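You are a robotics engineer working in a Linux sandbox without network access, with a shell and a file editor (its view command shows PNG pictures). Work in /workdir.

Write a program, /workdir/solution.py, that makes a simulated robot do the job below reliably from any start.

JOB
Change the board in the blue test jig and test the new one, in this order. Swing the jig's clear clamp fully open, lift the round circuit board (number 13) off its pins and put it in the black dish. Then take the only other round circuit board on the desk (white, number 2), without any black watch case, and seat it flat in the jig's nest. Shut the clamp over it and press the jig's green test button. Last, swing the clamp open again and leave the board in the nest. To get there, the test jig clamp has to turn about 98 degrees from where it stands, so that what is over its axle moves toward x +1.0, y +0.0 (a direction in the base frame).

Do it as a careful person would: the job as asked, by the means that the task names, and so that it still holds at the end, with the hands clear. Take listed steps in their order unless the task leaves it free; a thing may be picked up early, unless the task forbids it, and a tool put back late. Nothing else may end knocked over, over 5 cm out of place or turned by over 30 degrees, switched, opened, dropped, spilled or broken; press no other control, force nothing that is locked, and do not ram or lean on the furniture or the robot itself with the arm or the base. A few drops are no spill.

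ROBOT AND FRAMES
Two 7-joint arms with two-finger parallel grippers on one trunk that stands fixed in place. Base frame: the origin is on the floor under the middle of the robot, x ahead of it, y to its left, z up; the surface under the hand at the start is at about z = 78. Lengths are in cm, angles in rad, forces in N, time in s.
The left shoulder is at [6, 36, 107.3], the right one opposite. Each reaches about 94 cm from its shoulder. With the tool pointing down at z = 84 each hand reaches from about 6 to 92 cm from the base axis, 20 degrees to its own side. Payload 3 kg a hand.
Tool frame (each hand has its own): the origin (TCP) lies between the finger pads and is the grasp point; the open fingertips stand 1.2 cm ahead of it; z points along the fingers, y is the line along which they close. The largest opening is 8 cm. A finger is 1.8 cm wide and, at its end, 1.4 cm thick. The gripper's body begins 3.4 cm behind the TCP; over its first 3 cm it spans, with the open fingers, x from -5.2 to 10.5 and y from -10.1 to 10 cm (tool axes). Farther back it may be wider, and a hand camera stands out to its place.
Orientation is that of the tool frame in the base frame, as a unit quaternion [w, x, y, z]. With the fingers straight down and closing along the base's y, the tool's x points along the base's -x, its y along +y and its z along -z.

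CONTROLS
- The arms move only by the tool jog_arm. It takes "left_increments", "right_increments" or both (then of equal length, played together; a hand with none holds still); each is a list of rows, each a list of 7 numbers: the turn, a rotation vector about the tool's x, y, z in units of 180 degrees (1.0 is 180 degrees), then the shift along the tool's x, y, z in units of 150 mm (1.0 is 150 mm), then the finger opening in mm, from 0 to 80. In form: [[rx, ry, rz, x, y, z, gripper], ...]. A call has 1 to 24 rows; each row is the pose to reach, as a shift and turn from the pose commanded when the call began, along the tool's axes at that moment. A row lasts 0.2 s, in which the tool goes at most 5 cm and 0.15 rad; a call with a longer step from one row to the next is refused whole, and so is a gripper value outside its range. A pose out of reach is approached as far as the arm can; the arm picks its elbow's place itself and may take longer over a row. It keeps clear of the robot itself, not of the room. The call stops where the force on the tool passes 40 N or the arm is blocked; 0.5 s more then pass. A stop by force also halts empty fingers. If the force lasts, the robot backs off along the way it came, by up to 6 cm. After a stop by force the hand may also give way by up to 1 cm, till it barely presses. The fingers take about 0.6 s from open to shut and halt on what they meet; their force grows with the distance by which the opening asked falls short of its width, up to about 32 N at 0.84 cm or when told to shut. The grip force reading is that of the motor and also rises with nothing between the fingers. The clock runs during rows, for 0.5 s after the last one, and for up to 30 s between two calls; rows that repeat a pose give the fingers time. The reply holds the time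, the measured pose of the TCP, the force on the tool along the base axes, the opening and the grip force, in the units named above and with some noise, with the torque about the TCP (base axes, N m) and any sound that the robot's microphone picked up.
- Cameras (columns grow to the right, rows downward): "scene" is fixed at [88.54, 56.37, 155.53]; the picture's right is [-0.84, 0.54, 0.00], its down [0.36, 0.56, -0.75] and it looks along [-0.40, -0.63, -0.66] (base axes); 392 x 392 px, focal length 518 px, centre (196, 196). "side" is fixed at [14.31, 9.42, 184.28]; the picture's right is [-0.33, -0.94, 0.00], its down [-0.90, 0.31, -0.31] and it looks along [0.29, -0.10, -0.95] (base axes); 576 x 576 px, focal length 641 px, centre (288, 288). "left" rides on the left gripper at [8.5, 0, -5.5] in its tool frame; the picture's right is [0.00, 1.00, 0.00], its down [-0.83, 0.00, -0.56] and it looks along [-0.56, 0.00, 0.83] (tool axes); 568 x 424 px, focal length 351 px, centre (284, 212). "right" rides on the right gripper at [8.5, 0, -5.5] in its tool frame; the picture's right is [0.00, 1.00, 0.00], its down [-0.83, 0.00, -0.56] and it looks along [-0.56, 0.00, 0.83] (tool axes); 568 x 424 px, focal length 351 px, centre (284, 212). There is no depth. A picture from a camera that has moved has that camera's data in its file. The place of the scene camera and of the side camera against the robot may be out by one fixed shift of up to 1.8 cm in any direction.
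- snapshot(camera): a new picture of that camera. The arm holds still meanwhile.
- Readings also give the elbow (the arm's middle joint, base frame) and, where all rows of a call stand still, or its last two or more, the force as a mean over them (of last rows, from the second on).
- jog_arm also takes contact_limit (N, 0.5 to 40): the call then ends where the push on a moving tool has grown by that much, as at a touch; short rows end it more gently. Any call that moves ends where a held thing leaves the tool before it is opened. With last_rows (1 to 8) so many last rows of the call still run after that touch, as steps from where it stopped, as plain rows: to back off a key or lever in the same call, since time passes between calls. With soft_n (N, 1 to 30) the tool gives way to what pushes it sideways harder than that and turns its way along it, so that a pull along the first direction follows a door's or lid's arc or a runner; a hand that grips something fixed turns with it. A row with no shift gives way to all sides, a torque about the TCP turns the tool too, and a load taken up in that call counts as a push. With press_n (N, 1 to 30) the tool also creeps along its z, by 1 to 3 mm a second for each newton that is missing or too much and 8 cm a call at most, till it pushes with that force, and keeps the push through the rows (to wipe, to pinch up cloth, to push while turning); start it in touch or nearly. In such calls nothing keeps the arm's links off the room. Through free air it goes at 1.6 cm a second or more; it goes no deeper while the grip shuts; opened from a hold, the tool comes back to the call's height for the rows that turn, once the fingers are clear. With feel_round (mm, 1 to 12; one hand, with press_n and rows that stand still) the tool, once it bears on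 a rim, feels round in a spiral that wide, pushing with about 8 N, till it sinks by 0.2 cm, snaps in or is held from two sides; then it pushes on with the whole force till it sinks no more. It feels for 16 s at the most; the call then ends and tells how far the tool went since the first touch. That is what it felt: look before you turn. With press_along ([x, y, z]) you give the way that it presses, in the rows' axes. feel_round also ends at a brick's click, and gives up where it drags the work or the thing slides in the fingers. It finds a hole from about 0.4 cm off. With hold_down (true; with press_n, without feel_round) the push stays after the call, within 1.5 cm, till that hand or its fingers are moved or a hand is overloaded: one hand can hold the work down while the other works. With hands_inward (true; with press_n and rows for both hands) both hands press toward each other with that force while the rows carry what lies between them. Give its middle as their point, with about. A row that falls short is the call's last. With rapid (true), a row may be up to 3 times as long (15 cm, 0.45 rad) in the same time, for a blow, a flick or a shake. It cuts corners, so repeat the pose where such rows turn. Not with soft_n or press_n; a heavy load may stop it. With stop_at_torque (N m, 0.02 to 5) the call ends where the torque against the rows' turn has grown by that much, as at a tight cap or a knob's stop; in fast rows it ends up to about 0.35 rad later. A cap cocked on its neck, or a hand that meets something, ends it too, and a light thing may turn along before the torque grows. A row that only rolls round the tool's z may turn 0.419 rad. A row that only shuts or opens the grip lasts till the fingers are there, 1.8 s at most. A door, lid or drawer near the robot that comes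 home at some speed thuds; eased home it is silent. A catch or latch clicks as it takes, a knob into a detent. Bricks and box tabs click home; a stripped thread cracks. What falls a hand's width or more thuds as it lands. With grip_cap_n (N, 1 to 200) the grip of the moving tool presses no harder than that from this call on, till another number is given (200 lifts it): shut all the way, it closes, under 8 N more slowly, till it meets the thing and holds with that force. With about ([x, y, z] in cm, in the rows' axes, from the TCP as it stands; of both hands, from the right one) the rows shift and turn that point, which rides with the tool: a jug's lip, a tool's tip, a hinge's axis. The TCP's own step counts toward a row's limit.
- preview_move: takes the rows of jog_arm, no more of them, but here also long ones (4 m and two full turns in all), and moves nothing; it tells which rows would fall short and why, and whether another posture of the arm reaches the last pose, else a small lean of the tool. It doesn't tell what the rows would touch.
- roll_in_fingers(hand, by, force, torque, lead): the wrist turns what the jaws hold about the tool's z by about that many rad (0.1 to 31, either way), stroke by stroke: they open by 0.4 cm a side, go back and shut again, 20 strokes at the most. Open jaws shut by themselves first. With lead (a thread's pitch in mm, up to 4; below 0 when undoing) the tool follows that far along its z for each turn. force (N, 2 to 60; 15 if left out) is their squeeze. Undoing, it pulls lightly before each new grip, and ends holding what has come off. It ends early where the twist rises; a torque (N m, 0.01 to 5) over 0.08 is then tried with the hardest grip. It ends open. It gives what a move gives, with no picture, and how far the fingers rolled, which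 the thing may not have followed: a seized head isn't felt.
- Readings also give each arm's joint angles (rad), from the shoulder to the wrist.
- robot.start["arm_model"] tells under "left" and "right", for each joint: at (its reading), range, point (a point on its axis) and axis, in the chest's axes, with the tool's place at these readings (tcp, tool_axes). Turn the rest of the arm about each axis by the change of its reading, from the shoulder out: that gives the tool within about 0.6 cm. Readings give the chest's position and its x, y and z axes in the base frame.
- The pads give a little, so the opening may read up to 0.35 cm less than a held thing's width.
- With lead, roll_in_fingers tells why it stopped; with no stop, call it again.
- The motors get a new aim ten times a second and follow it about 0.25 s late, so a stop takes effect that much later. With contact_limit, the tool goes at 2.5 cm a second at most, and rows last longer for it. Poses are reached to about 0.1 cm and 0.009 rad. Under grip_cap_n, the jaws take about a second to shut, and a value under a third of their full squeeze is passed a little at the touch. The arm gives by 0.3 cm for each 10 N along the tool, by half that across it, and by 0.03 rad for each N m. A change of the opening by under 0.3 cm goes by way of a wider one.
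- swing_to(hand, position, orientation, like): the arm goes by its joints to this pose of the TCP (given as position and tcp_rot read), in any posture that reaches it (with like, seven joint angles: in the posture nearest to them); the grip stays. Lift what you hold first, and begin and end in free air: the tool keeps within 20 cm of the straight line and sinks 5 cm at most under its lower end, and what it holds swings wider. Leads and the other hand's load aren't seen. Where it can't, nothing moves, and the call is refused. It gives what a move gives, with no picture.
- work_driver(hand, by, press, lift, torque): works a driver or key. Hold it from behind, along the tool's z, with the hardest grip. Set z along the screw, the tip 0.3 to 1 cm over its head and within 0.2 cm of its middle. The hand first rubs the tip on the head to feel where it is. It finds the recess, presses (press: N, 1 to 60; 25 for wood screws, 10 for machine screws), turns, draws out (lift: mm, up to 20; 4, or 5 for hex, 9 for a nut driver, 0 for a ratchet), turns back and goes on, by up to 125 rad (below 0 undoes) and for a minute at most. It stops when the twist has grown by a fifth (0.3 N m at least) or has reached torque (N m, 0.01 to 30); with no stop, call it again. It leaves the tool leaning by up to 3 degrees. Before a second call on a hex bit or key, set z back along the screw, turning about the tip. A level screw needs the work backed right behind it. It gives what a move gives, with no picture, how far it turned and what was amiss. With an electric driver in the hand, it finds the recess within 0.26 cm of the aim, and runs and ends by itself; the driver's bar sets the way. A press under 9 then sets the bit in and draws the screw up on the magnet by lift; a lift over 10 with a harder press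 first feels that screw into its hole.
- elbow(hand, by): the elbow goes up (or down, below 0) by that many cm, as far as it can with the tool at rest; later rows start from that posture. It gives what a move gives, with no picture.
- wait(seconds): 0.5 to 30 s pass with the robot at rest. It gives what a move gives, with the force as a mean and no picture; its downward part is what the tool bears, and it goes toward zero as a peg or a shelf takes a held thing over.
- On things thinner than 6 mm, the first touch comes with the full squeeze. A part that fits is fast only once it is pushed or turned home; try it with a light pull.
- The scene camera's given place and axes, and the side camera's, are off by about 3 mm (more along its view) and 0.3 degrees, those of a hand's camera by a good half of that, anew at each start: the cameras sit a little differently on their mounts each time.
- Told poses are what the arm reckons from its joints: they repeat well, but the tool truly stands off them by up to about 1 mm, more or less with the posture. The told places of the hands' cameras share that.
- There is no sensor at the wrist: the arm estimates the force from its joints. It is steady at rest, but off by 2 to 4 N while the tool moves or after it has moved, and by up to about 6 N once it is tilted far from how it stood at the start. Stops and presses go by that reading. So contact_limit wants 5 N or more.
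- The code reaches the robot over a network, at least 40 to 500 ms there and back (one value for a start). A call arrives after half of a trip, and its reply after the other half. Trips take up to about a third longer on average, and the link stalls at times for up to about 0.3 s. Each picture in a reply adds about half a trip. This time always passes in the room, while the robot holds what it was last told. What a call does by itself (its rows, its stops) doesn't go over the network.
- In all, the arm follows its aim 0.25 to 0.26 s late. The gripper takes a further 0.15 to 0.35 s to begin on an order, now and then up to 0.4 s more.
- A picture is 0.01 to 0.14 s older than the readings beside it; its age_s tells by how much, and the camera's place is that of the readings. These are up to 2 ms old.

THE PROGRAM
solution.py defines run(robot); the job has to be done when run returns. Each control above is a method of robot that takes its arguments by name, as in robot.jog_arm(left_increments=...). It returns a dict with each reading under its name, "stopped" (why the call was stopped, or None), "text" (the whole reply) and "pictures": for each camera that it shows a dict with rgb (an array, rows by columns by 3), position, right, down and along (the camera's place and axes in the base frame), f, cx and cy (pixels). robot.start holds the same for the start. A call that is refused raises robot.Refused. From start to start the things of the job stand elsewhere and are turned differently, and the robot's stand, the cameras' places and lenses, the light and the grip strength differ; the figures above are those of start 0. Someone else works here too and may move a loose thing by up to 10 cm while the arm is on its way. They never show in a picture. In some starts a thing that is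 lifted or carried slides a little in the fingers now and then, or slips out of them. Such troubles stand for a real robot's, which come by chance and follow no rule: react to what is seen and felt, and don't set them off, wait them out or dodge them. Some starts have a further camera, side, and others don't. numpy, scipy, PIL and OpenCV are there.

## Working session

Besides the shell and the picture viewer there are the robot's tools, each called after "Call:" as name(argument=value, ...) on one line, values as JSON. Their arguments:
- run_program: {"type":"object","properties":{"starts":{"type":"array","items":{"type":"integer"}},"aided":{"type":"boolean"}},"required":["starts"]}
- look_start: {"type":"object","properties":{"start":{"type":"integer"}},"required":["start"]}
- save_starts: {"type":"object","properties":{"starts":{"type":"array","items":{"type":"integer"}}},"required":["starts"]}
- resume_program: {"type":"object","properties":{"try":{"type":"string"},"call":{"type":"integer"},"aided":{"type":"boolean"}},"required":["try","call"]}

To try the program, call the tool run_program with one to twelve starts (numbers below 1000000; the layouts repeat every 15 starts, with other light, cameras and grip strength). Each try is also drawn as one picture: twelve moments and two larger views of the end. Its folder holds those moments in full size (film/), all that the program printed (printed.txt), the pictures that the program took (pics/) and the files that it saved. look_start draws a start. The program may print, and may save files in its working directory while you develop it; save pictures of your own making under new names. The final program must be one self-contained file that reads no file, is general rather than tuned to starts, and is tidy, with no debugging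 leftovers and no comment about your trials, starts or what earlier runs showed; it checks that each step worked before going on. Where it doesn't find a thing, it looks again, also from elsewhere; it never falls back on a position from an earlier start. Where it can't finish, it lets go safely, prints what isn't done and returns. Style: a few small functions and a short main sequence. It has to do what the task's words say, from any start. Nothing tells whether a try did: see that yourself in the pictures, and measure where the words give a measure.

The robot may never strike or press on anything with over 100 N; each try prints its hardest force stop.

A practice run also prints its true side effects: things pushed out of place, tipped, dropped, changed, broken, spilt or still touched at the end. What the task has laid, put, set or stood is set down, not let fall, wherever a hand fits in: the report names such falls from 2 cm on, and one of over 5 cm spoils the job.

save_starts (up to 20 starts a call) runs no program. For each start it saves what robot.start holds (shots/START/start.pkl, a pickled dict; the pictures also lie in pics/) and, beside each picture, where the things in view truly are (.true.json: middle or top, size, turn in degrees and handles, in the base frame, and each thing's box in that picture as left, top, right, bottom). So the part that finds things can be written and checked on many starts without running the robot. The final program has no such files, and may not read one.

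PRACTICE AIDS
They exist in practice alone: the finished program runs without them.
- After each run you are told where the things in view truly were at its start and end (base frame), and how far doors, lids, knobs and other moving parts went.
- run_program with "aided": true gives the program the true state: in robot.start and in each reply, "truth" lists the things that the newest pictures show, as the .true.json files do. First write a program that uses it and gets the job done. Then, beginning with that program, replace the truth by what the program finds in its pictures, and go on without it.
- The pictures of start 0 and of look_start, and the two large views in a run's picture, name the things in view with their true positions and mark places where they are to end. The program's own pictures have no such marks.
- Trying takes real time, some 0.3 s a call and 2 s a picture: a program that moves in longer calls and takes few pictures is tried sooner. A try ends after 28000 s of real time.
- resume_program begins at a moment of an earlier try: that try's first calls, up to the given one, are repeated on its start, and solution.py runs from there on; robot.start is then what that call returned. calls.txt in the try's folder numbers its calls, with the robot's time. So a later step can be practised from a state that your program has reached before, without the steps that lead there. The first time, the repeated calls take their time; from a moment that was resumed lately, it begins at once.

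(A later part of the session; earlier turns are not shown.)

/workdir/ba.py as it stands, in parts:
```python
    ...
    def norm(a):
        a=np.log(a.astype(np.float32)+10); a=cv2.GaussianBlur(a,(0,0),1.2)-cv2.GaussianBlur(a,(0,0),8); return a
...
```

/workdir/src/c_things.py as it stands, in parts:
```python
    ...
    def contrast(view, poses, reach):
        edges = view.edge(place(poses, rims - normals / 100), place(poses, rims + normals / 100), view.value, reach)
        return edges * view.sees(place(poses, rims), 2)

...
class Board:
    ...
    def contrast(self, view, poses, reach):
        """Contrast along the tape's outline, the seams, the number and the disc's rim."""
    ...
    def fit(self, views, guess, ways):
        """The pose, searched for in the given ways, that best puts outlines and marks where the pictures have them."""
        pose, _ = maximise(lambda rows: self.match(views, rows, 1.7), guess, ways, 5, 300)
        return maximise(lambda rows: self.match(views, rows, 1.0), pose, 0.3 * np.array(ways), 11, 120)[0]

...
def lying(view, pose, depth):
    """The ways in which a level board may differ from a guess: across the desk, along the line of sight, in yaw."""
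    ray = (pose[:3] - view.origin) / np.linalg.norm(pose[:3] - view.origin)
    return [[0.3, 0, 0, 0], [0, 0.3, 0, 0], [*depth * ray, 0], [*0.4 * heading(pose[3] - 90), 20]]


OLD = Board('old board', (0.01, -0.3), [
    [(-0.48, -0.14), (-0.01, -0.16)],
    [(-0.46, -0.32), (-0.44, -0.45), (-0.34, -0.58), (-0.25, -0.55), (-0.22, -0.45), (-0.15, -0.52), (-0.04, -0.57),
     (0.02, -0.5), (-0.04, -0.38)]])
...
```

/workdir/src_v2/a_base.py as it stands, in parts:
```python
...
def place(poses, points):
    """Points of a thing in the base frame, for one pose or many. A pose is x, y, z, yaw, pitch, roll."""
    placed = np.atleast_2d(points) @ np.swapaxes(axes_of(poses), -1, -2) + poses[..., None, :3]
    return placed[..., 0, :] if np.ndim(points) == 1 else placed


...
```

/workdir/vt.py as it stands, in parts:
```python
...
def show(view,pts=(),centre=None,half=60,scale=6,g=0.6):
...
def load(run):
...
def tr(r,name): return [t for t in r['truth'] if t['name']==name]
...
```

```bash
cd /workdir && cat src/c_things.py
```

```text
# ---------------------------------------------------------------- the jig
# Its pose is the middle of the top of the nest's ring, with x toward the clamp's hinge.

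JIG_HEIGHT = 4.4
RING_RADIUS, BUTTON_RADIUS = 2.38, 0.78
FLASH, TEST, ERASE = np.array([[-8.3, 1.4, -0.03], [-8.3, -3.0, -0.03], [-8.3, -7.4, -0.03]])
DISPLAY = np.array([-5.4, -3.0, -0.5])
PANEL = np.array([[x, y, -0.5] for x, y in [(-8.3, -0.8), (-8.3, -5.2), (-11.5, 1.5), (-11.5, -7.5), (-5.4, -8.6),
                                            (-5.4, 2.6), (-2.5, -5), (-2.5, -8), (2.5, -6)]])
HINGE, KNOB, KNOB_RADIUS = np.array([3.6, 0.0, 1.2]), np.array([-6.0, 0.0, 1.7]), 0.8
SHUT, OPEN = 0.0, 100.0
SEAT = np.array([-0.04, 0.0, 0.05])
JIG_BOXES = [([-15.7, -11, -5], [5.3, 5, 0]), ([3.4, -3.8, 0], [9, 3.8, 5.8]), ([4.6, -3.8, 0], [9, 3.8, 8.6])]


def spin(points, step):
    """Poses at each of the points, in every yaw."""
    return np.array([[*point, yaw, 0, 0] for point in points for yaw in np.arange(-180, 180, step)]).reshape(-1, 6)


def ranked(fits, least):
    """The distinct poses that score more than least, the best first."""
    poses = [pose for pose, score in sorted(fits, key=lambda fit: -fit[1]) if score > least]
    return [pose for i, pose in enumerate(poses) if all(apart(pose, other) > 3 for other in poses[:i])]


def jig_likeness(view, poses):
    """How clearly the three coloured buttons and the lit display stand out from an evenly dark panel."""
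    def stands_out(image, points, usual):
        panel = np.quantile(view.at(place(poses, PANEL), image), 0.85, axis=-1)
        return np.clip(view.at(place(poses, points), image).mean(axis=-1) - panel, 0, None) / usual

    spot = 0.5 * circle(6)
    parts = [stands_out(view.green, TEST + spot, 0.5), stands_out(view.yellow, FLASH + spot, 0.8),
             stands_out(view.light, ERASE + spot, 1.0),
             stands_out(view.green, DISPLAY + line([0, -3.5, 0], [0, 3.5, 0], 14), 0.3)]
    return np.min(parts, axis=0) + 0.2 * np.mean(parts, axis=0)


def jig_candidates(view):
    poses = spin(view.blobs(view.green, DESK_Z + JIG_HEIGHT, 0.8, 25), 3)
    if not len(poses):
        return []
    poses[:, :3] = place(poses, -TEST)
    pose, score = maximise(lambda rows: jig_likeness(view, rows), poses[np.argmax(jig_likeness(view, poses))],
                           [0.5, 0.5, 0, 4], 6)
    return ranked([(pose, score)], 0.6)


def fit_jig(views, guess, buttons=(FLASH, TEST, ERASE)):
    """The pose that puts the rims of the ring and the buttons on edges, or None; without buttons the yaw is kept."""
    normals = np.vstack([circle(60)] + [circle(20)] * len(buttons))
    rims = np.vstack([RING_RADIUS * circle(60)] + [button + BUTTON_RADIUS * circle(20) for button in buttons])

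    def contrast(view, poses, reach):
        edges = view.edge(place(poses, rims - normals / 100), place(poses, rims + normals / 100), view.value, reach)
        return edges * view.sees(place(poses, rims), 2)

    pose = guess
    for reach, spread, rounds, trials in ((3, [0.6, 0.6, 0.5, 4], 6, 600), (1, [0.15, 0.15, 0.3, 1], 14, 160)):
        pose, _ = maximise(lambda rows: sum(support(contrast(view, rows, reach)) for view in views),
                           pose, spread if buttons else spread[:3], rounds, trials)
    return pose if np.mean(contrast(views[0], pose, 1.5)[:60] > 8) > 0.7 else None


def clamp_angle(view, jig):
    """The clamp's angle, from the bright edges of its clear plate and the outline of its dark knob."""
    def likeness(angle):
        def ridge(a, b):
            points = place(jig, HINGE + line(a, b, 20) @ turn('y', angle).T)
            aside = np.cross(points - view.origin, points[-1] - points[0])
            aside *= 0.33 / np.linalg.norm(aside, axis=1, keepdims=True)
            left, middle, right = (view.at(points + side * aside, view.light) for side in (-1, 0, 1))
            return support(middle - np.maximum(left, right))

        knob = place(jig, HINGE + turn('y', angle) @ KNOB)
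        outline = KNOB_RADIUS * circle(24)[:, :2] @ np.linalg.svd([knob - view.origin])[2][1:]
        inside, outside = (view.at(knob + size * outline, view.light) for size in (0.8, 1.2))
        sides = np.mean([ridge([-2.5, y, 0], [-6.7, y, 0]) for y in (-2.8, 2.8)])
        return ridge([-6.9, -2.6, 0], [-6.9, 2.6, 0]) + sides + support(outside - inside)

    return max(np.arange(-4, 108, 0.5), key=likeness)


def read_display(view, jig):
    """What the display says, or None."""
    down, across = np.meshgrid(np.linspace(0.85, -0.85, 32), np.linspace(4.0, -4.0, 160), indexing='ij')
    text = view.at(place(jig, DISPLAY + np.stack([down, across, 0 * down], axis=-1).reshape(-1, 3))).reshape(down.shape)

    def cropped(image):
        x, y, width, height = cv2.boundingRect(np.uint8(image >= image.min() / 2 + image.max() / 2))
        return cv2.GaussianBlur(cv2.resize(np.float32(image[y:y + height, x:x + width]), (96, 16)), (0, 0), 1.2).ravel()

    def likeness(words):
        drawn = cv2.putText(np.zeros((90, 700), np.uint8), words, (10, 70), cv2.FONT_HERSHEY_SIMPLEX, 2, 255, 9)
        return np.corrcoef(cropped(text), cropped(drawn))[0, 1]

    words = max(('READY', 'LID OPEN', 'NO BOARD', 'TEST 2', 'PASS', 'FAIL'), key=likeness)
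    return words if likeness(words) > 0.35 else None


# ---------------------------------------------------------------- the boards
# A board's pose is the middle of the top of its disc, with x along the battery toward its taped end.

BOARD_RADIUS = 1.75
BOARD_LEVELS = DESK_Z + 0.8, DESK_Z + JIG_HEIGHT
BATTERY_LENGTH, BATTERY_WIDTH, BATTERY_HEIGHT, TAPE_LENGTH = 2.82, 1.44, 0.43, 0.6


def trace(strokes, count):
    """Points spread along strokes on top of the battery, and the normals to the left of them."""
    corners = [np.column_stack([stroke, np.full(len(stroke), BATTERY_HEIGHT)]) for stroke in strokes]
    runs = [line(a, b, count) for stroke in corners for a, b in zip(stroke, stroke[1:])]
    normals = np.vstack([np.cross(UP, np.gradient(run, axis=0)) for run in runs])
    return np.vstack(runs), normals / np.linalg.norm(normals, axis=1, keepdims=True)


class Board:
    """A white disc under a battery that has amber tape round one end, a dark seam along each side and a number on it."""

    def __init__(self, name, battery, number):
        self.name, self.battery = name, np.array([*battery, 0.0])
        front, half = BATTERY_LENGTH / 2, BATTERY_WIDTH / 2
        back = front - TAPE_LENGTH
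        self.tape = trace([np.add(battery, [[back, -half], [back, half], [front, half], [front, -half], [back, -half]])], 7)
        self.seams = trace([np.add(battery, [[-1.25, side], [0.5, side]]) for side in (-half, half)], 12)
        self.number = trace(number, 3)

    def likeness(self, view, poses):
        """How much a place looks like a white disc with a strip of amber at one end of it; 1 or more is a match."""
        tape = place(poses, self.battery + line([1.1, -0.6, BATTERY_HEIGHT], [1.1, 0.6, BATTERY_HEIGHT], 5))
        disc = place(poses, np.vstack([1.4 * circle(12, 50, 310), 0.6 * circle(6, 70, 290)]))
        yellow, amber = view.at(disc, view.yellow), view.at(tape, view.yellow)
        taped = np.quantile(amber, 0.3, axis=-1) - np.quantile(yellow, 0.85, axis=-1)
        hue = view.at(tape, view.green).mean(axis=-1) / np.maximum(amber.mean(axis=-1), 0.1)
        tint = np.quantile(np.hypot(yellow, view.at(disc, view.green)), 0.75, axis=-1)
        light = np.quantile(view.at(disc, view.light), 0.2, axis=-1)
        rim, beyond = (np.log(view.at(place(poses, radius * circle(24)), view.rgb) + 15) for radius in (1.45, 2.15))
        outline = np.quantile(np.abs(rim - beyond).max(axis=-1), 0.25, axis=-1)
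        parts = np.array([taped / 0.25, (0.35 - np.abs(hue + 0.32)) / 0.17, (0.35 - tint) / 0.17, (light + 1.5) / 0.6])
        return parts.min(axis=0).clip(None, 1) + 0.1 * (parts.clip(None, 3) - 1).sum(axis=0) + np.minimum(outline, 0.4)

    def contrast(self, view, poses, reach):
        """Contrast along the tape's outline, the seams, the number and the disc's rim."""
        def darkness(points, normals):
            left, middle, right = (view.at(place(poses, points + side * reach * normals), view.light) for side in (-0.12, 0, 0.12))
            return np.minimum(left, right) - middle

        first = np.atleast_2d(poses)[0]
        points, normals = self.tape
        shows_wall = (normals @ ((view.origin - first[:3]) @ axes_of(first)) > 0) & (normals[:, 0] > -0.5)
        points = points - 0.28 * np.outer(shows_wall, UP)
        tape = view.edge(place(poses, points - normals / 100), place(poses, points + normals / 100), view.yellow, reach)
        inner, outer = (place(poses, (BOARD_RADIUS + side) * circle(60)) for side in (-0.01, 0.01))
        rim = np.maximum(view.edge(inner, outer, view.light, reach), 0) - view.edge(inner, outer, view.yellow, reach)
        return tape, darkness(*self.seams), darkness(*self.number), rim

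    def match(self, views, poses, reach=1.3):
        return np.mean([sum(map(support, self.contrast(view, poses, reach))) for view in views], axis=0)

    def fit(self, views, guess, ways):
        """The pose, searched for in the given ways, that best puts outlines and marks where the pictures have them."""
        pose, _ = maximise(lambda rows: self.match(views, rows, 1.7), guess, ways, 5, 300)
        return maximise(lambda rows: self.match(views, rows, 1.0), pose, 0.3 * np.array(ways), 11, 120)[0]

    def is_at(self, view, pose):
        """Tells whether a close picture shows this board's tape and number at the pose."""
        tape, _, number, _ = map(support, self.contrast(view, pose, 1.3))
        return tape > 0.3 and number > 0.26

    def candidates(self, view, near=np.zeros(2), within=np.inf):
        """Places within a distance of near that look like the board, the likeliest first."""
        def by_tape(poses):
            return np.concatenate([place(poses, -self.battery - [1.1, 0, BATTERY_HEIGHT]), poses[..., 3:]], axis=-1)

        def likeness(poses):
            return self.likeness(view, by_tape(poses))

        rough = []
        for level in BOARD_LEVELS:
            tapes = view.blobs(view.yellow, level + BATTERY_HEIGHT, 0.55, 2000)
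            poses = spin(tapes[np.linalg.norm(tapes[:, :2] - near[:2], axis=1) < within][:300], 15)
            if len(poses):
                scores = likeness(poses).reshape(-1, 24)
                best = poses.reshape(-1, 24, 6)[np.arange(len(scores)), scores.argmax(axis=1)]
                rough += [maximise(likeness, pose, [0.3, 0.3, 0, 15], 4, 60) for pose in best[np.argsort(-scores.max(axis=1))[:16]]]
        guesses = [by_tape(maximise(lambda rows: self.match([view], by_tape(rows), 2), pose, [0.4, 0.4, 0, 45], 3, 400)[0])
                   for pose, score in rough if score > 0.7]
        fits = [self.fit([view], pose, lying(view, pose, 0.7)) for pose in guesses]
        return ranked([(pose, self.match([view], pose)) for pose in fits], 1.2)


def lying(view, pose, depth):
    """The ways in which a level board may differ from a guess: across the desk, along the line of sight, in yaw."""
    ray = (pose[:3] - view.origin) / np.linalg.norm(pose[:3] - view.origin)
    return [[0.3, 0, 0, 0], [0, 0.3, 0, 0], [*depth * ray, 0], [*0.4 * heading(pose[3] - 90), 20]]


OLD = Board('old board', (0.01, -0.3), [
    [(-0.48, -0.14), (-0.01, -0.16)],
    [(-0.46, -0.32), (-0.44, -0.45), (-0.34, -0.58), (-0.25, -0.55), (-0.22, -0.45), (-0.15, -0.52), (-0.04, -0.57),
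     (0.02, -0.5), (-0.04, -0.38)]])
NEW = Board('new board', (0.1, 0.105), [
    [(-0.3, -0.07), (-0.33, 0.26), (-0.19, 0.21), (-0.09, 0.01), (0.04, -0.08), (0.17, -0.06), (0.22, 0.07), (0.14, 0.19)],
    [(-0.45, 0.58), (-0.15, 0.58), (0.17, 0.58)]])


# ---------------------------------------------------------------- the dish
# Its pose is the middle of its rim.

DISH_RADIUS, DISH_HEIGHT = 4.4, 2.0


def dish_likeness(view, poses):
    """How clearly a black disc of the dish's size stands out, all round, from what lies about it."""
    def sample(points):
        return np.log(view.at(place(poses, points), view.value) + 15)

    inside = np.quantile(sample(np.vstack([radius * circle(20) for radius in (2.9, 3.8)])), 0.7, axis=-1)
    contrast = sample(5.2 * circle(36)) - np.maximum(sample(3.8 * circle(36)), inside[..., None])
    return support(np.minimum(contrast, 0.5)) / 0.7


def dish_candidates(view):
    points = desk_grid(DESK_Z + DISH_HEIGHT, 0.8)
    scores = dish_likeness(view, spin(points.reshape(-1, 3), 360)).reshape(points.shape[:2]) * view.sees(points, 15)
    return ranked(zip(spin(points[peaks(scores)], 360), scores[peaks(scores)]), 0.75)


def fit_dish(view, near):
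    """The pose of the dish, if the picture shows its rim all round within a hand's breadth of near."""
    def contrast(poses, reach):
        inner, outer = (place(poses, (DISH_RADIUS + side) * circle(72)) for side in (-0.01, 0.01))
        return view.edge(outer, inner, np.log(view.value + 15), reach)

    for guess in dish_candidates(view):
        pose, _ = maximise(lambda rows: support(contrast(rows, 3)), guess, [0.8, 0.8], 8)
        if apart(pose, near) < 14 and np.quantile(contrast(pose, 4), 0.25) > 0.2:
            return pose
    return None
```

```bash
cd /workdir && cat src/d_hand.py src/e_find.py
```

```text
# ---------------------------------------------------------------- the hands

TRAVEL_Z = DESK_Z + 17.0


class Unfinished(Exception):
    """The job cannot go on."""


def leaning(yaw, lean):
    """Tool axes with the fingers down and the wrist leaning back from the heading yaw, toward the camera."""
    return turn('z', yaw) @ turn('y', -lean) @ DOWN


class Hand:
    def __init__(self, robot, name):
        self.robot, self.name = robot, name
        self.read(robot.start)
        self.gap = min(self.opening, 8.0)
        self.camera = camera_place(robot.start['pictures'][name], self.opening)
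        self.load = None

    def read(self, reply):
        w, x, y, z = reply[self.name + '_tcp_rot']
        self.position = np.array(reply[self.name + '_position'], float)
        self.axes = Rotation.from_quat([x, y, z, w]).as_matrix()
        self.opening = reply[self.name + '_finger_gap']

    def follow(self, poses, **options):
        """Goes through the poses, one row each; tells whether the hand got there."""
        for first in range(0, len(poses), 24):
            rows = []
            for position, axes in poses[first:first + 24]:
                rows.append([*Rotation.from_matrix(self.axes.T @ axes).as_rotvec() / np.pi,
                             *(position - self.position) @ self.axes / 15, 10 * self.gap])
            reply = self.robot.jog_arm(**{self.name + '_increments': np.array(rows).tolist()}, **options)
            self.read(reply)
            turned = Rotation.from_matrix(self.axes.T @ axes).magnitude()
            if reply['stopped'] or np.linalg.norm(position - self.position) > 0.7 or turned > 0.025:
                return False
        return True

    def move(self, position, axes=None, step=3.5, rest=2, **options):
        """Goes in a straight line, gently with a load, and rests there; tells whether the hand got there."""
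        swing = Rotation.from_matrix(np.eye(3) if axes is None else self.axes.T @ axes).as_rotvec()
        step = min(step, 1.5) if self.load else step
        count = int(max(np.linalg.norm(position - self.position) / step, np.linalg.norm(swing) / 0.12)) + 1
        poses = [(self.position + share * (position - self.position), self.axes @ Rotation.from_rotvec(share * swing).as_matrix())
                 for share in np.minimum(np.arange(1, count + rest + 1) / count, 1)]
        return self.follow(poses, **options)

    def rise(self, height):
        return self.move(self.position + height * UP, step=1.0)

    def descend(self, position, axes):
        """Comes down on a pose in short stages, each making up for what the last missed; stops at a touch."""
        return all(self.move(position + height * UP, axes, step=0.6, contact_limit=8) for height in (1.5, 1.0, 0.5, 0.0))

    def travel(self, position, axes, height=TRAVEL_Z):
        """Goes up, across at this height at least, and down."""
        way = [(position, axes)]
        if apart(position, self.position) > 8 or np.trace(self.axes.T @ axes) < 2.5:
            if position[2] < height - 0.5:
                way.insert(0, (np.append(position[:2], height), axes))
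            if self.position[2] < height - 0.5:
                way.insert(0, (np.append(self.position[:2], height), None))
        return all(self.move(*pose) for pose in way)

    def grip(self, gap, **options):
        """Sets the fingers and waits till they stand still."""
        self.gap = gap
        for _ in range(4):
            before = self.opening
            self.move(self.position, rest=4, **options)
            if abs(self.opening - gap) < 0.08 or abs(self.opening - before) < 0.03:
                break

    def pinch(self, width, force):
        """Shuts the fingers; tells whether something of this width is between them."""
        self.grip(0, grip_cap_n=force)
        return abs(self.opening - width) < 0.25

    def let_go(self):
        """Opens the fingers just enough, and lifts them clear."""
        self.grip(min(self.opening + 0.45, 8.0))
        self.load = None
        self.rise(4.0)

    def view(self):
        return View(self.robot.snapshot(camera=self.name)['pictures'][self.name], self.position + self.axes @ self.camera)

    def look(self, target, distance, yaw=0.0, elevation=None):
        """A picture of the target, taken along the heading yaw: steeply near the trunk, less so far from it."""
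        axes = leaning(yaw, 56 - (elevation or np.interp(np.hypot(*target[:2]), [30, 80], [80, 60])))
        self.gap = self.gap if self.load else 8.0
        self.travel(target[:3] - axes @ (CAMERA_PLACE + distance * CAMERA_AXES[2]), axes)
        return self.view()

    def park(self):
        aside = np.array([48.0, 36.0 if self.name == 'left' else -36.0, DESK_Z + 28])
        if not self.load and np.linalg.norm(self.position - aside) > 2:
            self.travel(aside, DOWN)


# ---------------------------------------------------------------- holding a board

STEEP, LOW = 12.0, 3.5
BOARD_GRIP_N = 15
FINGER_EDGE = np.array([0.9, 0.0, 1.2])
HAND_OUTLINE = np.array([[x, y, 1.2] for x in (-0.9, 0.9) for y in (-3, 3)]
                        + [[x, y, z] for x, z in ((9.9, -4.7), (-5.2, -3.4)) for y in (-3, 0, 3)]
                        + [[x, y, -3.4] for x in (-2.5, 2.5) for y in range(-10, 11, 2)])


def above(position, axes, distance):
    """A tool pose backed off from the given one, so that the camera sees the place where the fingers will be."""
    return position + distance * axes @ [-0.31, 0.0, -0.95], axes


class Grip:
    """A way to hold a board by its battery with the fingers' lowest edges, clear of its other parts."""

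    def __init__(self, side, edge, width, handicap, lean):
        self.side, self.edge, self.width, self.handicap, self.lean = side, np.array([*edge, 0.14]), width, handicap, lean

    def tool_pose(self, board, pose):
        axes = axes_of(pose) @ leaning(self.side, self.lean)
        return place(pose, board.battery + self.edge) - axes @ FINGER_EDGE, axes

    def clashes(self, board, pose, jig):
        """Tells whether a part of the hand would meet the jig or its open clamp."""
        position, axes = self.tool_pose(board, pose)
        outline = (position + HAND_OUTLINE @ axes.T - jig[:3]) @ axes_of(jig)
        return any(np.all((outline > low) & (outline < high), axis=1).any() for low, high in JIG_BOXES)


def grips(board, pose, jig):
    """For each side of the battery that can be reached, the most upright grip; the handiest comes first."""
    found = []
    for way in ((180, (-0.32, 0), BATTERY_WIDTH, 0), (0, (-1.1, 0), BATTERY_WIDTH, 40),
                (-90, (0, 0.62), BATTERY_LENGTH, 40), (90, (0, -0.62), BATTERY_LENGTH, 40)):
        found += [grip for grip in (Grip(*way, lean) for lean in (21, 26, 32)) if not grip.clashes(board, pose, jig)][:1]
    return sorted(found, key=lambda grip: abs(wrap(pose[3] + grip.side - jig[3])) + grip.handicap)


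class Load:
    """A board in a hand."""

    def __init__(self, hand, board, grip, pose):
        self.hand, self.board, self.grip = hand, board, grip
        self.taken_at = hand.position, hand.axes
        self.keep(pose)

    def keep(self, pose):
        self.offset, self.axes = (pose[:3] - self.hand.position) @ self.hand.axes, self.hand.axes.T @ axes_of(pose)

    def pose(self):
        angles = Rotation.from_matrix(self.hand.axes @ self.axes).as_euler('ZYX', degrees=True)
        return np.append(self.hand.position + self.hand.axes @ self.offset, angles)

    def refit(self, view):
        """Follows what the board has shifted in the fingers, as far as the hand's picture can tell."""
        pose, across = self.pose(), self.hand.axes[:, 1]
        fitted = self.board.fit([view], pose, [[*0.15 * across, 0], [0, 0, 0.25, 0], [0, 0, 0, 3]])
        LOG('refit', (fitted - pose)[:3] @ axes_of(pose), fitted[3] - pose[3], np.array([*map(support, self.board.contrast(view, fitted, 1.3))]))
        if self.board.is_at(view, fitted):
            self.keep(fitted)

    def level_at(self, target, yaw):
        """The tool's pose that holds the board level at the target, with the hand on the heading yaw."""
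        axes = turn('z', yaw - self.grip.side) @ self.axes.T
        return target - axes @ self.offset, axes

    def carry(self, position, axes):
        return self.hand.travel(position, axes, DESK_Z + JIG_HEIGHT + 5)

    def put_back(self):
        if self.carry(*above(*self.taken_at, STEEP)):
            self.hand.descend(*self.taken_at)
        self.hand.let_go()


# ---------------------------------------------------------------- finding things

SURVEY = [np.array([x, y, DESK_Z + 2]) for x in (72.0, 42.0) for y in (-30.0, 0.0, 30.0)]


class Bench:
    """Both hands, and where the things were last seen."""

    def __init__(self, robot):
        self.robot = robot
        self.hands = [Hand(robot, 'left'), Hand(robot, 'right')]
        self.cameras = [name for name in ('side', 'scene') if name in robot.start['pictures']]
        self.seen = {}

    def hand_for(self, point):
        """The hand that carries something, else the one on the point's side; the other one makes way."""
        hand, other = sorted(self.hands, key=lambda hand: (not hand.load, (hand.name == 'left') != (point[1] > 0)))
        other.park()
        return hand

    def leads(self, name, candidates):
        """Places to look at: where the thing was last, then what the fixed cameras and a survey of the desk suggest."""
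        if name in self.seen:
            yield self.seen[name]
        for yaw in (0, 25):
            for hand in self.hands:
                hand.park()
            views = [View(self.robot.snapshot(camera=camera)['pictures'][camera]) for camera in self.cameras]
            found = [candidates(view) for view in views]
            yield from (poses[rank] for rank in range(2) for poses in found if rank < len(poses))
            for spot in SURVEY:
                yield from candidates(self.hand_for(spot).look(spot, 30, yaw if spot[1] <= 0 else -yaw))[:1]

    def find(self, name, candidates, examine):
        """The thing's pose, the hand that looks at it and that hand's picture."""
        for lead in self.leads(name, candidates):
            hand = self.hand_for(lead)
            pose, view = examine(hand, lead)
            LOG('find', name, lead, pose)
            if pose is not None:
                self.seen[name] = pose
                return pose, hand, view
        raise Unfinished(f'the {name} is nowhere to be seen')

    def jig(self):
        def examine(hand, lead):
            for _ in range(3):
                view = hand.look(place(lead, [-0.5, -1.5, 0]), 22, lead[3], 61)
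                found = jig_candidates(view)
                if not found:
                    break
                if apart(found[0], lead) < 1.5 and abs(wrap(found[0][3] - lead[3])) < 6:
                    return fit_jig([view], found[0]), view
                lead = found[0]
            return None, None

        return self.find('jig', jig_candidates, examine)

    def dish(self):
        def examine(hand, lead):
            view = hand.look(lead, 26)
            return fit_dish(view, lead), view

        return self.find('dish', dish_candidates, examine)

    def board(self, board):
        def examine(hand, lead):
            first = hand.look(lead, 23)
            for guess in board.candidates(first, lead, 14)[:2]:
                for grip in grips(board, guess, self.seen['jig'])[:1]:
                    hand.travel(*above(*grip.tool_pose(board, guess), STEEP))
                view = hand.view()
                pose = board.fit([first, view], guess, lying(first, guess, 1.5))
                pose = board.fit([view], pose, lying(view, pose, 0.3))
                LOG('  guess', guess, pose, np.array([*map(support, board.contrast(view, pose, 1.3))]))
                if board.is_at(view, pose):
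                    return pose, view
            return None, None

        return self.find(board.name, board.candidates, examine)
```

```bash
cd /workdir && cat src/f_job.py src/z_dev.py exp/seat.py
```

```text
# ---------------------------------------------------------------- the job

TRIES = 8


def attempts(what):
    yield from range(TRIES)
    raise Unfinished(f'{TRIES} tries to {what} failed')


def swing_clamp(bench, goal):
    """Swings the clamp by its knob till it is seen to stand at the goal, SHUT or OPEN; gives what the display says then."""
    def on_knob(angle):
        axes = leaning(jig[3], 15 - 0.25 * angle)
        return place(jig, HINGE + turn('y', angle) @ KNOB) - 0.35 * axes[:, 2], axes

    for _ in attempts('swing the clamp'):
        jig, hand, view = bench.jig()
        angle = clamp_angle(view, jig)
        LOG('clamp', angle, read_display(view, jig))
        angle = SHUT if angle < 3 else OPEN if angle > 94 else angle
        if angle == goal:
            return read_display(view, jig)
        position, axes = on_knob(angle)
        hand.gap = 3.5
        if hand.travel(position + 4 * UP, axes) and hand.descend(position, axes):
            if hand.pinch(2 * KNOB_RADIUS, 4):
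                end = goal + 1.5 * np.sign(goal - angle)
                hand.follow([on_knob(step) for step in [*np.linspace(angle, end, 23)[1:], end, end]])
            hand.grip(3.0)
        hand.rise(5.0)


def pick_board(bench, board, pose, hand, steep):
    """Takes a board by its battery, from another side if something stops the hand; hand.load tells whether that worked."""
    for grip in grips(board, pose, bench.seen['jig']):
        hand.gap = grip.width + 0.9
        if not hand.travel(*above(*grip.tool_pose(board, pose), LOW)):
            continue
        low = hand.view()
        pose = board.fit([steep, low], pose, lying(steep, pose, 0.7))
        pose = board.fit([steep, low], pose, np.diag([0.15, 0.15, 0.15, 2, 8, 8]))
        LOG('pick', grip.side, grip.lean, pose, pose[4:], np.array([*map(support, board.contrast(low, pose, 1.3))]))
        if board.match([low], pose) < 1.25:
            return
        position, axes = grip.tool_pose(board, pose)
        hand.descend(position, axes)
        arrived = np.linalg.norm(hand.position - position) < 0.25
        if arrived and hand.pinch(grip.width, BOARD_GRIP_N):
            hand.load = Load(hand, board, grip, pose)
        else:
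            hand.grip(grip.width + 0.9)
        LOG('grip', arrived, bool(hand.load), hand.opening, hand.position - position)
        hand.rise(LOW)
        if arrived:
            return


def lay_in_dish(bench, hand):
    """Lowers the held board into the dish as far as the fingers fit."""
    load, expected = hand.load, bench.seen['dish']
    if not load.carry(*above(*load.level_at(expected[:3], 0), 5.5)):
        return
    dish = fit_dish(hand.view(), expected)
    LOG('dish', dish)
    if dish is None:
        bench.dish()
    elif apart(dish, expected) > 1.5:
        bench.seen['dish'] = dish
    elif hand.move(*load.level_at(dish[:3] + UP, 0)):
        hand.move(*load.level_at(dish[:3] - 0.1 * UP, 0), step=0.2, contact_limit=6)
        hand.let_go()


def lay_in_nest(bench, hand):
    """Measures the ring and the held board with the same camera, and lowers the one into the other."""
    load, jig, views = hand.load, bench.seen['jig'], []
    for distance in (STEEP, LOW):
        if not load.carry(*above(*load.level_at(jig[:3], jig[3]), distance)):
            return
        views.append(hand.view())
        jig = fit_jig(views, jig, buttons=())
        if jig is None:
            bench.jig()
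            return
    load.refit(views[-1])
    hand.descend(*load.level_at(place(jig, SEAT), jig[3]))
    LOG('nest', hand.name, jig, load.pose() - jig)
    if load.pose()[2] < jig[2] + 0.7:
        hand.let_go()


def transfer(bench, board, found, lay):
    """Picks the board up where it was found and lays it down; notes where it left the fingers."""
    pick_board(bench, board, *found)
    hand = found[1]
    load = hand.load
    for _ in attempts(f'lay the {board.name} down'):
        if hand.load and not hand.pinch(load.grip.width, BOARD_GRIP_N):
            hand.load = None
        if not hand.load:
            return
        lay(bench, hand)
        bench.seen[board.name] = load.pose()


def open_clamp(bench):
    return swing_clamp(bench, OPEN)


def move_old_board(bench):
    bench.seen[OLD.name] = bench.seen['jig']
    for _ in attempts('put the old board in the dish'):
        dish = bench.dish()[0]
        found = bench.board(OLD)
        if apart(found[0], dish) < DISH_RADIUS - BOARD_RADIUS:
            return
        transfer(bench, OLD, found, lay_in_dish)


def seat_new_board(bench):
    """The jig says LID OPEN in place of NO BOARD only when a board lies flat on its pins."""
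    for _ in attempts('seat the new board'):
        transfer(bench, NEW, bench.board(NEW), lay_in_nest)
        if apart(bench.seen[NEW.name], bench.seen['jig']) < 3:
            jig, _, view = bench.jig()
            LOG('check', read_display(view, jig), T('circuit board')[-1:], NEW.fit([view], np.append(jig[:3] + 0.1 * UP, bench.seen[NEW.name][3:]), [0.3, 0.3, 0, 5]) - jig)
            if read_display(view, jig) == 'LID OPEN':
                return


def clamp_new_board(bench):
    """The jig says READY only when its clamp is shut on a board."""
    for _ in attempts('shut the clamp on the new board'):
        if swing_clamp(bench, SHUT) == 'READY':
            return
        open_clamp(bench)
        seat_new_board(bench)


def press_test(bench):
    for attempt in attempts('press the test button'):
        jig, hand, view = bench.jig()
        words = read_display(view, jig)
        LOG('test', words)
        if words in ('TEST 2', 'PASS', 'FAIL'):
            bench.robot.wait(seconds=5)
            return
        if words == 'READY':
            position, axes = place(jig, TEST) + FINGER_EDGE[2] * UP, leaning(jig[3], 0)
            hand.gap = 0
            if hand.travel(position + 4 * UP, axes) and hand.descend(position + 0.4 * UP, axes):
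                hand.move(position - min(0.22 + 0.08 * attempt, 0.5) * UP, step=0.25, rest=1, contact_limit=15)
            hand.rise(3.0)


def release_new_board(bench):
    if open_clamp(bench) != 'LID OPEN':
        seat_new_board(bench)


STEPS = [('open the clamp', open_clamp),
         ('put the old board in the dish', move_old_board),
         ('seat the new board', seat_new_board),
         ('shut the clamp', clamp_new_board),
         ('press the test button', press_test),
         ('open the clamp again', release_new_board)]


def run(robot):
    bench = Bench(robot)
    for done, (_, step) in enumerate(STEPS):
        try:
            step(bench)
        except (Unfinished, robot.Refused) as trouble:
            print(f'Stopped: {trouble}. Not done:', '; '.join(name for name, _ in STEPS[done:]))
            break
    for hand in bench.hands:
        if hand.load:
            hand.load.put_back()
        hand.park()


import pickle, time
REC=[]; TRUTH=[None]
np.set_printoptions(precision=2,suppress=True,linewidth=200)
def T(name,key='centre'):
    return [(t.get(key,t.get('top')),t.get('yaw'),t.get('tilt',t.get('now'))) for t in (TRUTH[0] or []) if t['name']==name]
def LOG(*a):
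    f=lambda x: ('%.2f'%x if isinstance(x,(float,np.floating)) else np.array2string(x[:4],precision=2,suppress_small=True).replace('  ',' ') if isinstance(x,np.ndarray) else '['+' '.join(map(f,x))+']' if isinstance(x,list) else str(x))
    LOGS.append('#%d t=%.0f '%(len(REC),CLOCK[0])+' '.join(map(f,a)))
LOGS=[]; CLOCK=[0]
class Spy:
    def __init__(s,robot): s.r=robot; s.start=robot.start; s.Refused=robot.Refused; s.last=robot.start
    def jog_arm(s,**k):
        r=s.r.jog_arm(**k); s.last=r; CLOCK[0]=r['clock']; TRUTH[0]=r.get('truth')
        if r['stopped']: LOG('  STOP',r['stopped'][:90])
        for l in r['text'].split('\n'):
            if l.startswith('heard') or 'short' in l[:200]: LOG('  ',l[:120])
        return r
    def snapshot(s,camera):
        import sys
        r=s.r.snapshot(camera=camera); TRUTH[0]=r.get('truth')
        f=sys._getframe(1); tag=[]
        while f and len(tag)<5: tag.append(f.f_code.co_name); f=f.f_back
        REC.append(dict(pic=r['pictures'][camera],cam=camera,truth=r.get('truth'),tag='<'.join(t for t in tag if t not in('view','look','run','<module>')),
            last={k:v for k,v in s.last.items() if k not in('pictures','text','truth','arm_model')}))
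        return r
    def __getattr__(s,n): return getattr(s.r,n)
_run=run
def run(robot):
    try: _run(Spy(robot))
    finally: open('log.txt','w').write('\n'.join(LOGS)+'\n'); pickle.dump(dict(rec=REC,start={k:v for k,v in robot.start.items()}),open('rec.pkl','wb'))

MODE=[None]
def lay_in_nest(bench, hand):
    load, jig, views = hand.load, bench.seen['jig'], []
    for distance in (STEEP, LOW):
        if not load.carry(*above(*load.level_at(jig[:3], jig[3]), distance)):
            return
        views.append(hand.view())
        jig = fit_jig(views, jig, buttons=())
        if jig is None:
            bench.jig()
            return
    load.refit(views[-1])
    radius, press, err = MODE[0]
    hand.descend(*load.level_at(place(jig, SEAT) + np.array([*err, 0.4]), jig[3]))
    before = load.pose() - jig
    r = bench.robot.jog_arm(**{hand.name + '_increments': [[0, 0, 0, 0, 0, 0, 0]] * 3}, press_n=press, feel_round=radius, press_along=(-UP @ hand.axes).tolist())
    hand.read(r)
    LOG('nest', hand.name, before[:3], (load.pose() - jig)[:3], np.array(r[hand.name+'_contact_force']), r["text"].split("first touch:")[-1][:22].strip(), T('circuit board')[-1:])
    hand.let_go()


def run(robot):
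    bench = Bench(robot)
    open_clamp(bench)
    move_old_board(bench)
    for m in [(1, 5, (0, 0)), (2, 5, (0, 0)), (1, 5, (0.06, 0)), (2, 5, (0, 0.06)), (1, 5, (0, -0.06)), (2, 5, (-0.06, 0)), (1, 5, (0.05, 0.05)), (2, 5, (0.08, -0.05)), (1, 5, (-0.06, 0)), (2, 5, (0, -0.06))]:
        MODE[0] = m
        transfer(bench, NEW, bench.board(NEW), lay_in_nest)
        jig, _, view = bench.jig()
        LOG('RESULT', m, read_display(view, jig), T('circuit board')[-1:], (NEW.fit([view], np.append(jig[:3] + 0.1 * UP, bench.seen[NEW.name][3:]), [0.3, 0.3, 0, 5]) - jig)[:2])
```

```bash
cd /workdir && ls runs | tail -30; grep -vE "find jig|refit" runs/024_start3/log.txt | head -40 | cut -c1-190
```

```text
008_start0
009_start0
009_start1
009_start3
009_start9
010_start0
011_start0
012_start0
013_start0
014_start0
015_start1
015_start4
015_start9
016_start0
016_start5
017_start0
018_start1
018_start4
018_start9
019_start4
020_start4
021_start2
021_start9
022_start4
023_start3
023_start5
023_start6
023_start7
024_start3
024_start7
#3 t=8 clamp -0.50 READY
#4 t=34 clamp 99.50 LID OPEN
#7 t=40 find dish [ 39.8  25.4  80. -180. ] [ 40.49  25.85  80.  -180. ]
#9 t=43   guess [66.76 16.47 82.12 89.36] [66.8 16.47 82.03 89.56] [0.6 0.19 0.22 0.4 ]
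#10 t=43   guess [ 75.59 11.43 79.89 -40.07] [ 75.63 11.43 79.86 -42.93] [0.53 0.12 0.22 0.35]
#10 t=43 find old board [66.68 16.52 82.35 0.04] None
#14 t=67   guess [ 74.49 -15.64 79.85 152.36] [ 74.45 -15.51 79.9 150.74] [0.44 0.06 0.15 0.86]
#15 t=70   guess [ 64.26 -17.33 83.85 89.76] [ 64.11 -17.15 84.84 90.26] [0.1 0.02 0.31 0.36]
#15 t=70 find old board [ 73.09 -15.77 82.32 153.81] None
#17 t=77   guess [ 74.07 -15.67 80.6 153.39] [ 74.44 -15.52 79.96 151.29] [0.45 0.04 0.15 0.87]
#17 t=77 find old board [ 74.14 -16.18 79.33 134.39] None
#19 t=92   guess [66.78 16.48 82.21 89.75] [66.69 16.45 82.37 89.2 ] [0.58 0.2 0.31 0.47]
#19 t=92 find old board [66.41 16.88 78.07 91.81] [66.69 16.45 82.37 89.2 ]
#20 t=94 pick -90 21 [66.67 16.45 82.39 90.15] [-1.06 -0.92] [0.4 0.16 0.33 0.46]
#20 t=104 grip True True 2.83 [-0.01 0.05 0. ]
#21 t=113 dish [ 40.57  25.76  80.  -180. ]
#22 t=128 find dish [ 40.49  25.85  80.  -180. ] [ 40.48  25.79  80.  -180. ]
#24 t=133   guess [39.71 26.  79.85 92.6 ] [39.65 25.91 79.17 92.04] [0.59 0.22 0.29 1.03]
#24 t=133 find old board [40.56 25.72 83.9 90.05] [39.65 25.91 79.17 92.04]
#28 t=153   guess [39.66 25.86 79.9 76.17] [39.52 26.05 79.34 70.1 ] [0.44 0.07 0.06 1.04]
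#28 t=153 find new board [39.55 24.35 82.42 70.57] None
#30 t=160   guess [39.78 25.74 80.18 72.45] [39.51 26.08 79.43 71.68] [0.44 0.05 0.08 1.06]
#30 t=160 find new board [43.12 21.46 83.92 84.19] None
#32 t=173   guess [ 74.49 -15.62 79.86 131.73] [ 74.5 -15.54 79.76 131.06] [0.65 0.44 0.48 0.86]
#32 t=173 find new board [ 72.99 -15.8  83.1 134.69] [ 74.5 -15.54 79.76 131.06]
#33 t=176 pick 180 21 [ 74.63 -15.67 79.48 131.13] [2.57 0.12] [0.5 0.43 0.54 0.66]
#33 t=186 grip True True 1.38 [ 0.06 -0.01 0.02]
#35 t=223 nest right [0.03 0.05 0.52] [-0.08 -0.06 -0.04] [-0.3 0.7 4.5] [-0.07, -0.13, -0.21] [([66.7, 16.5, 82.4], -41.0, 0)]
#36 t=239 RESULT (1, 5, (0, 0)) LID OPEN [([66.7, 16.5, 82.5], -40.0, 0)] [-0.03 -0.05]
#38 t=247   guess [ 66.6  16.49 82.57 181.05] [ 66.63 16.46 82.55 180.73] [0.68 0.44 0.49 0.47]
#38 t=247 find new board [ 66.62  16.41  86.05 -180. ] [ 66.63 16.46 82.55 180.73]
#39 t=249 pick 180 21 [ 66.65 16.49 82.49 180.42] [0.33 0.78] [0.48 0.55 0.53 0.45]
#39 t=260 grip True True 1.38 [-0.01 0.03 0.05]
#41 t=280   STOP stopped in row 3 (left hand): it sank and bears again, or is held from two sides; the comm
#41 t=280 nest left [-0.04 0.01 0.48] [-0.09 -0.05 0.08] [ 0.4 -1.  1.5] [-0.06, -0.02, -0.01] [([66.7, 16.5, 82.5], -40.0, 0)]
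#42 t=286 RESULT (2, 5, (0, 0)) LID OPEN [([66.7, 16.5, 82.5], -40.0, 0)] [-0.  -0.02]
#44 t=294   guess [ 66.5  16.52 82.88 180.06] [ 66.61 16.47 82.5 181.21] [0.69 0.36 0.47 0.49]
#44 t=294 find new board [ 66.64  16.45  86.38 -179.45] [ 66.61 16.47 82.5 181.21]
#45 t=296 pick 180 21 [ 66.61 16.47 82.5 181.31] [-0.49 0.05] [0.46 0.57 0.47 0.47]
#45 t=306 grip True True 1.38 [0.03 0.02 0.02]
```

```bash
cd /workdir && cat vt.py && cat ds.py | head -60
```

```text
from tools import *
import glob
for f in sorted(glob.glob('src/[a-c]_*.py')): exec(open(f).read())
def show(view,pts=(),centre=None,half=60,scale=6,g=0.6):
    im=gamma(np.clip(view.rgb,0,255),g)
    c=np.round(view.pixels(np.array(centre,float))).astype(int)
    M=np.array([[scale,0,(half-c[0])*scale],[0,scale,(half-c[1])*scale]],float)
    im=cv2.warpAffine(im,M,(2*half*scale,)*2,flags=cv2.INTER_CUBIC)
    for k,P in enumerate(pts):
        col=[(0,255,0),(255,0,255),(0,255,255),(255,255,0),(255,0,0)][k%5]
        for q in view.pixels(np.array(P,float).reshape(-1,3)):
            q=M@[q[0],q[1],1]; cv2.circle(im,(int(q[0]*8),int(q[1]*8)),10,col,-1,cv2.LINE_AA,3)
    return im
def topview(view,centre,half=3,s=0.012,yaw=0,g=0.6):
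    n=int(2*half/s); u,v=np.meshgrid((np.arange(n)-n/2)*s,(np.arange(n)-n/2)*s)
    X=np.array(centre,float)+u[...,None]*heading(yaw)-v[...,None]*heading(yaw+90)
    uv=view.pixels(X).astype(np.float32)
    return gamma(np.clip(cv2.remap(view.rgb,uv,None,cv2.INTER_CUBIC),0,255),g)
def load(run):
    d=pickle.load(open(f'runs/{run}/rec.pkl','rb')); st=d['start']
    sh={c:camera_place(st['pictures'][c],st[c+'_finger_gap']) for c in ('left','right')}
    for r in d['rec']:
        c=r['cam']; o=None
        if c in sh:
            w,x,y,z=r['last'][c+'_tcp_rot']; r['A']=Rotation.from_quat([x,y,z,w]).as_matrix(); r['P']=np.array(r['last'][c+'_position']); o=r['P']+r['A']@sh[c]
        r['v']=View(r['pic'],o)
    return d['rec']
def tr(r,name): return [t for t in r['truth'] if t['name']==name]
np.set_printoptions(precision=2,suppress=True,linewidth=200)
BOARDS={'old board':OLD,'new board':NEW}
def rgb(r,g=0.7): return gamma(np.clip(r['v'].rgb,0,255),g)
from vt import *
def dataset(runs):
    """(view, name, true pose, tag) for each board lying still and in view"""
    out=[]
    for run in runs:
        for i,r in enumerate(load(run)):
            B=tr(r,'circuit board') if r['truth'] else []
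            if len(B)!=2: continue
            for t,name,off in zip(B,('old board','new board'),(180,220)):
                p=np.r_[t['centre'],t['yaw']+off,0,0]-[0,0,0.1,0,0,0]
                held=any(np.linalg.norm(np.array(r['last'][h+'_position'])-p[:3])<2.5 and r['last'][h+'_grasp_force']>5 for h in('left','right'))
                if r['v'].sees(p[:3],25): out.append(dict(v=r['v'],name=name,p=p,run=run,i=i,cam=r['cam'],tag=r['tag'],held=held,tilt=t.get('tilt'),d=np.linalg.norm(p[:3]-r['v'].origin),last=r['last']))
    return out
```

```bash
cd /workdir && cat > t1.py <<'E'
from vt import *
R=load('024_start3')
ims=[]
for i in (8,18,19):
    r=R[i]; t=tr(r,'circuit board')[0]; p=np.r_[t['centre'],t['yaw']+180,0,0]-[0,0,.1,0,0,0]
    v=r['v']
    f=OLD.fit([v],p,lying(v,p,0.3))
    print(i,r['tag'],p,f,np.array([*map(support,OLD.contrast(v,f,1.3))]),np.linalg.norm(v.origin-p[:3]))
    ims.append(show(v,[place(f,OLD.number[0]),place(f,OLD.tape[0])],p[:3],half=45,scale=5))
    ims.append(show(v,[],p[:3],half=45,scale=5))
im=np.vstack([np.hstack(ims[0::2]),np.hstack(ims[1::2])])
cv2.imwrite('o.png',np.uint8(im)[...,::-1])
E
python3 t1.py
```

```text
8 examine<find<board<move_old_board [66.7 16.5 82.4 90.   0.   0. ] [66.79 16.47 82.05 89.63  0.    0.  ] [0.6  0.19 0.22 0.4 ] 22.892051976683724
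18 examine<find<board<move_old_board [66.7 16.5 82.4 90.   0.   0. ] [66.67 16.45 82.4  89.23  0.    0.  ] [0.59 0.2  0.31 0.47] 18.58604088067485
19 pick_board<transfer<move_old_board [66.7 16.5 82.4 90.   0.   0. ] [66.56 16.45 82.46 88.49  0.    0.  ] [0.46 0.18 0.31 0.46] 12.243938819605495
```

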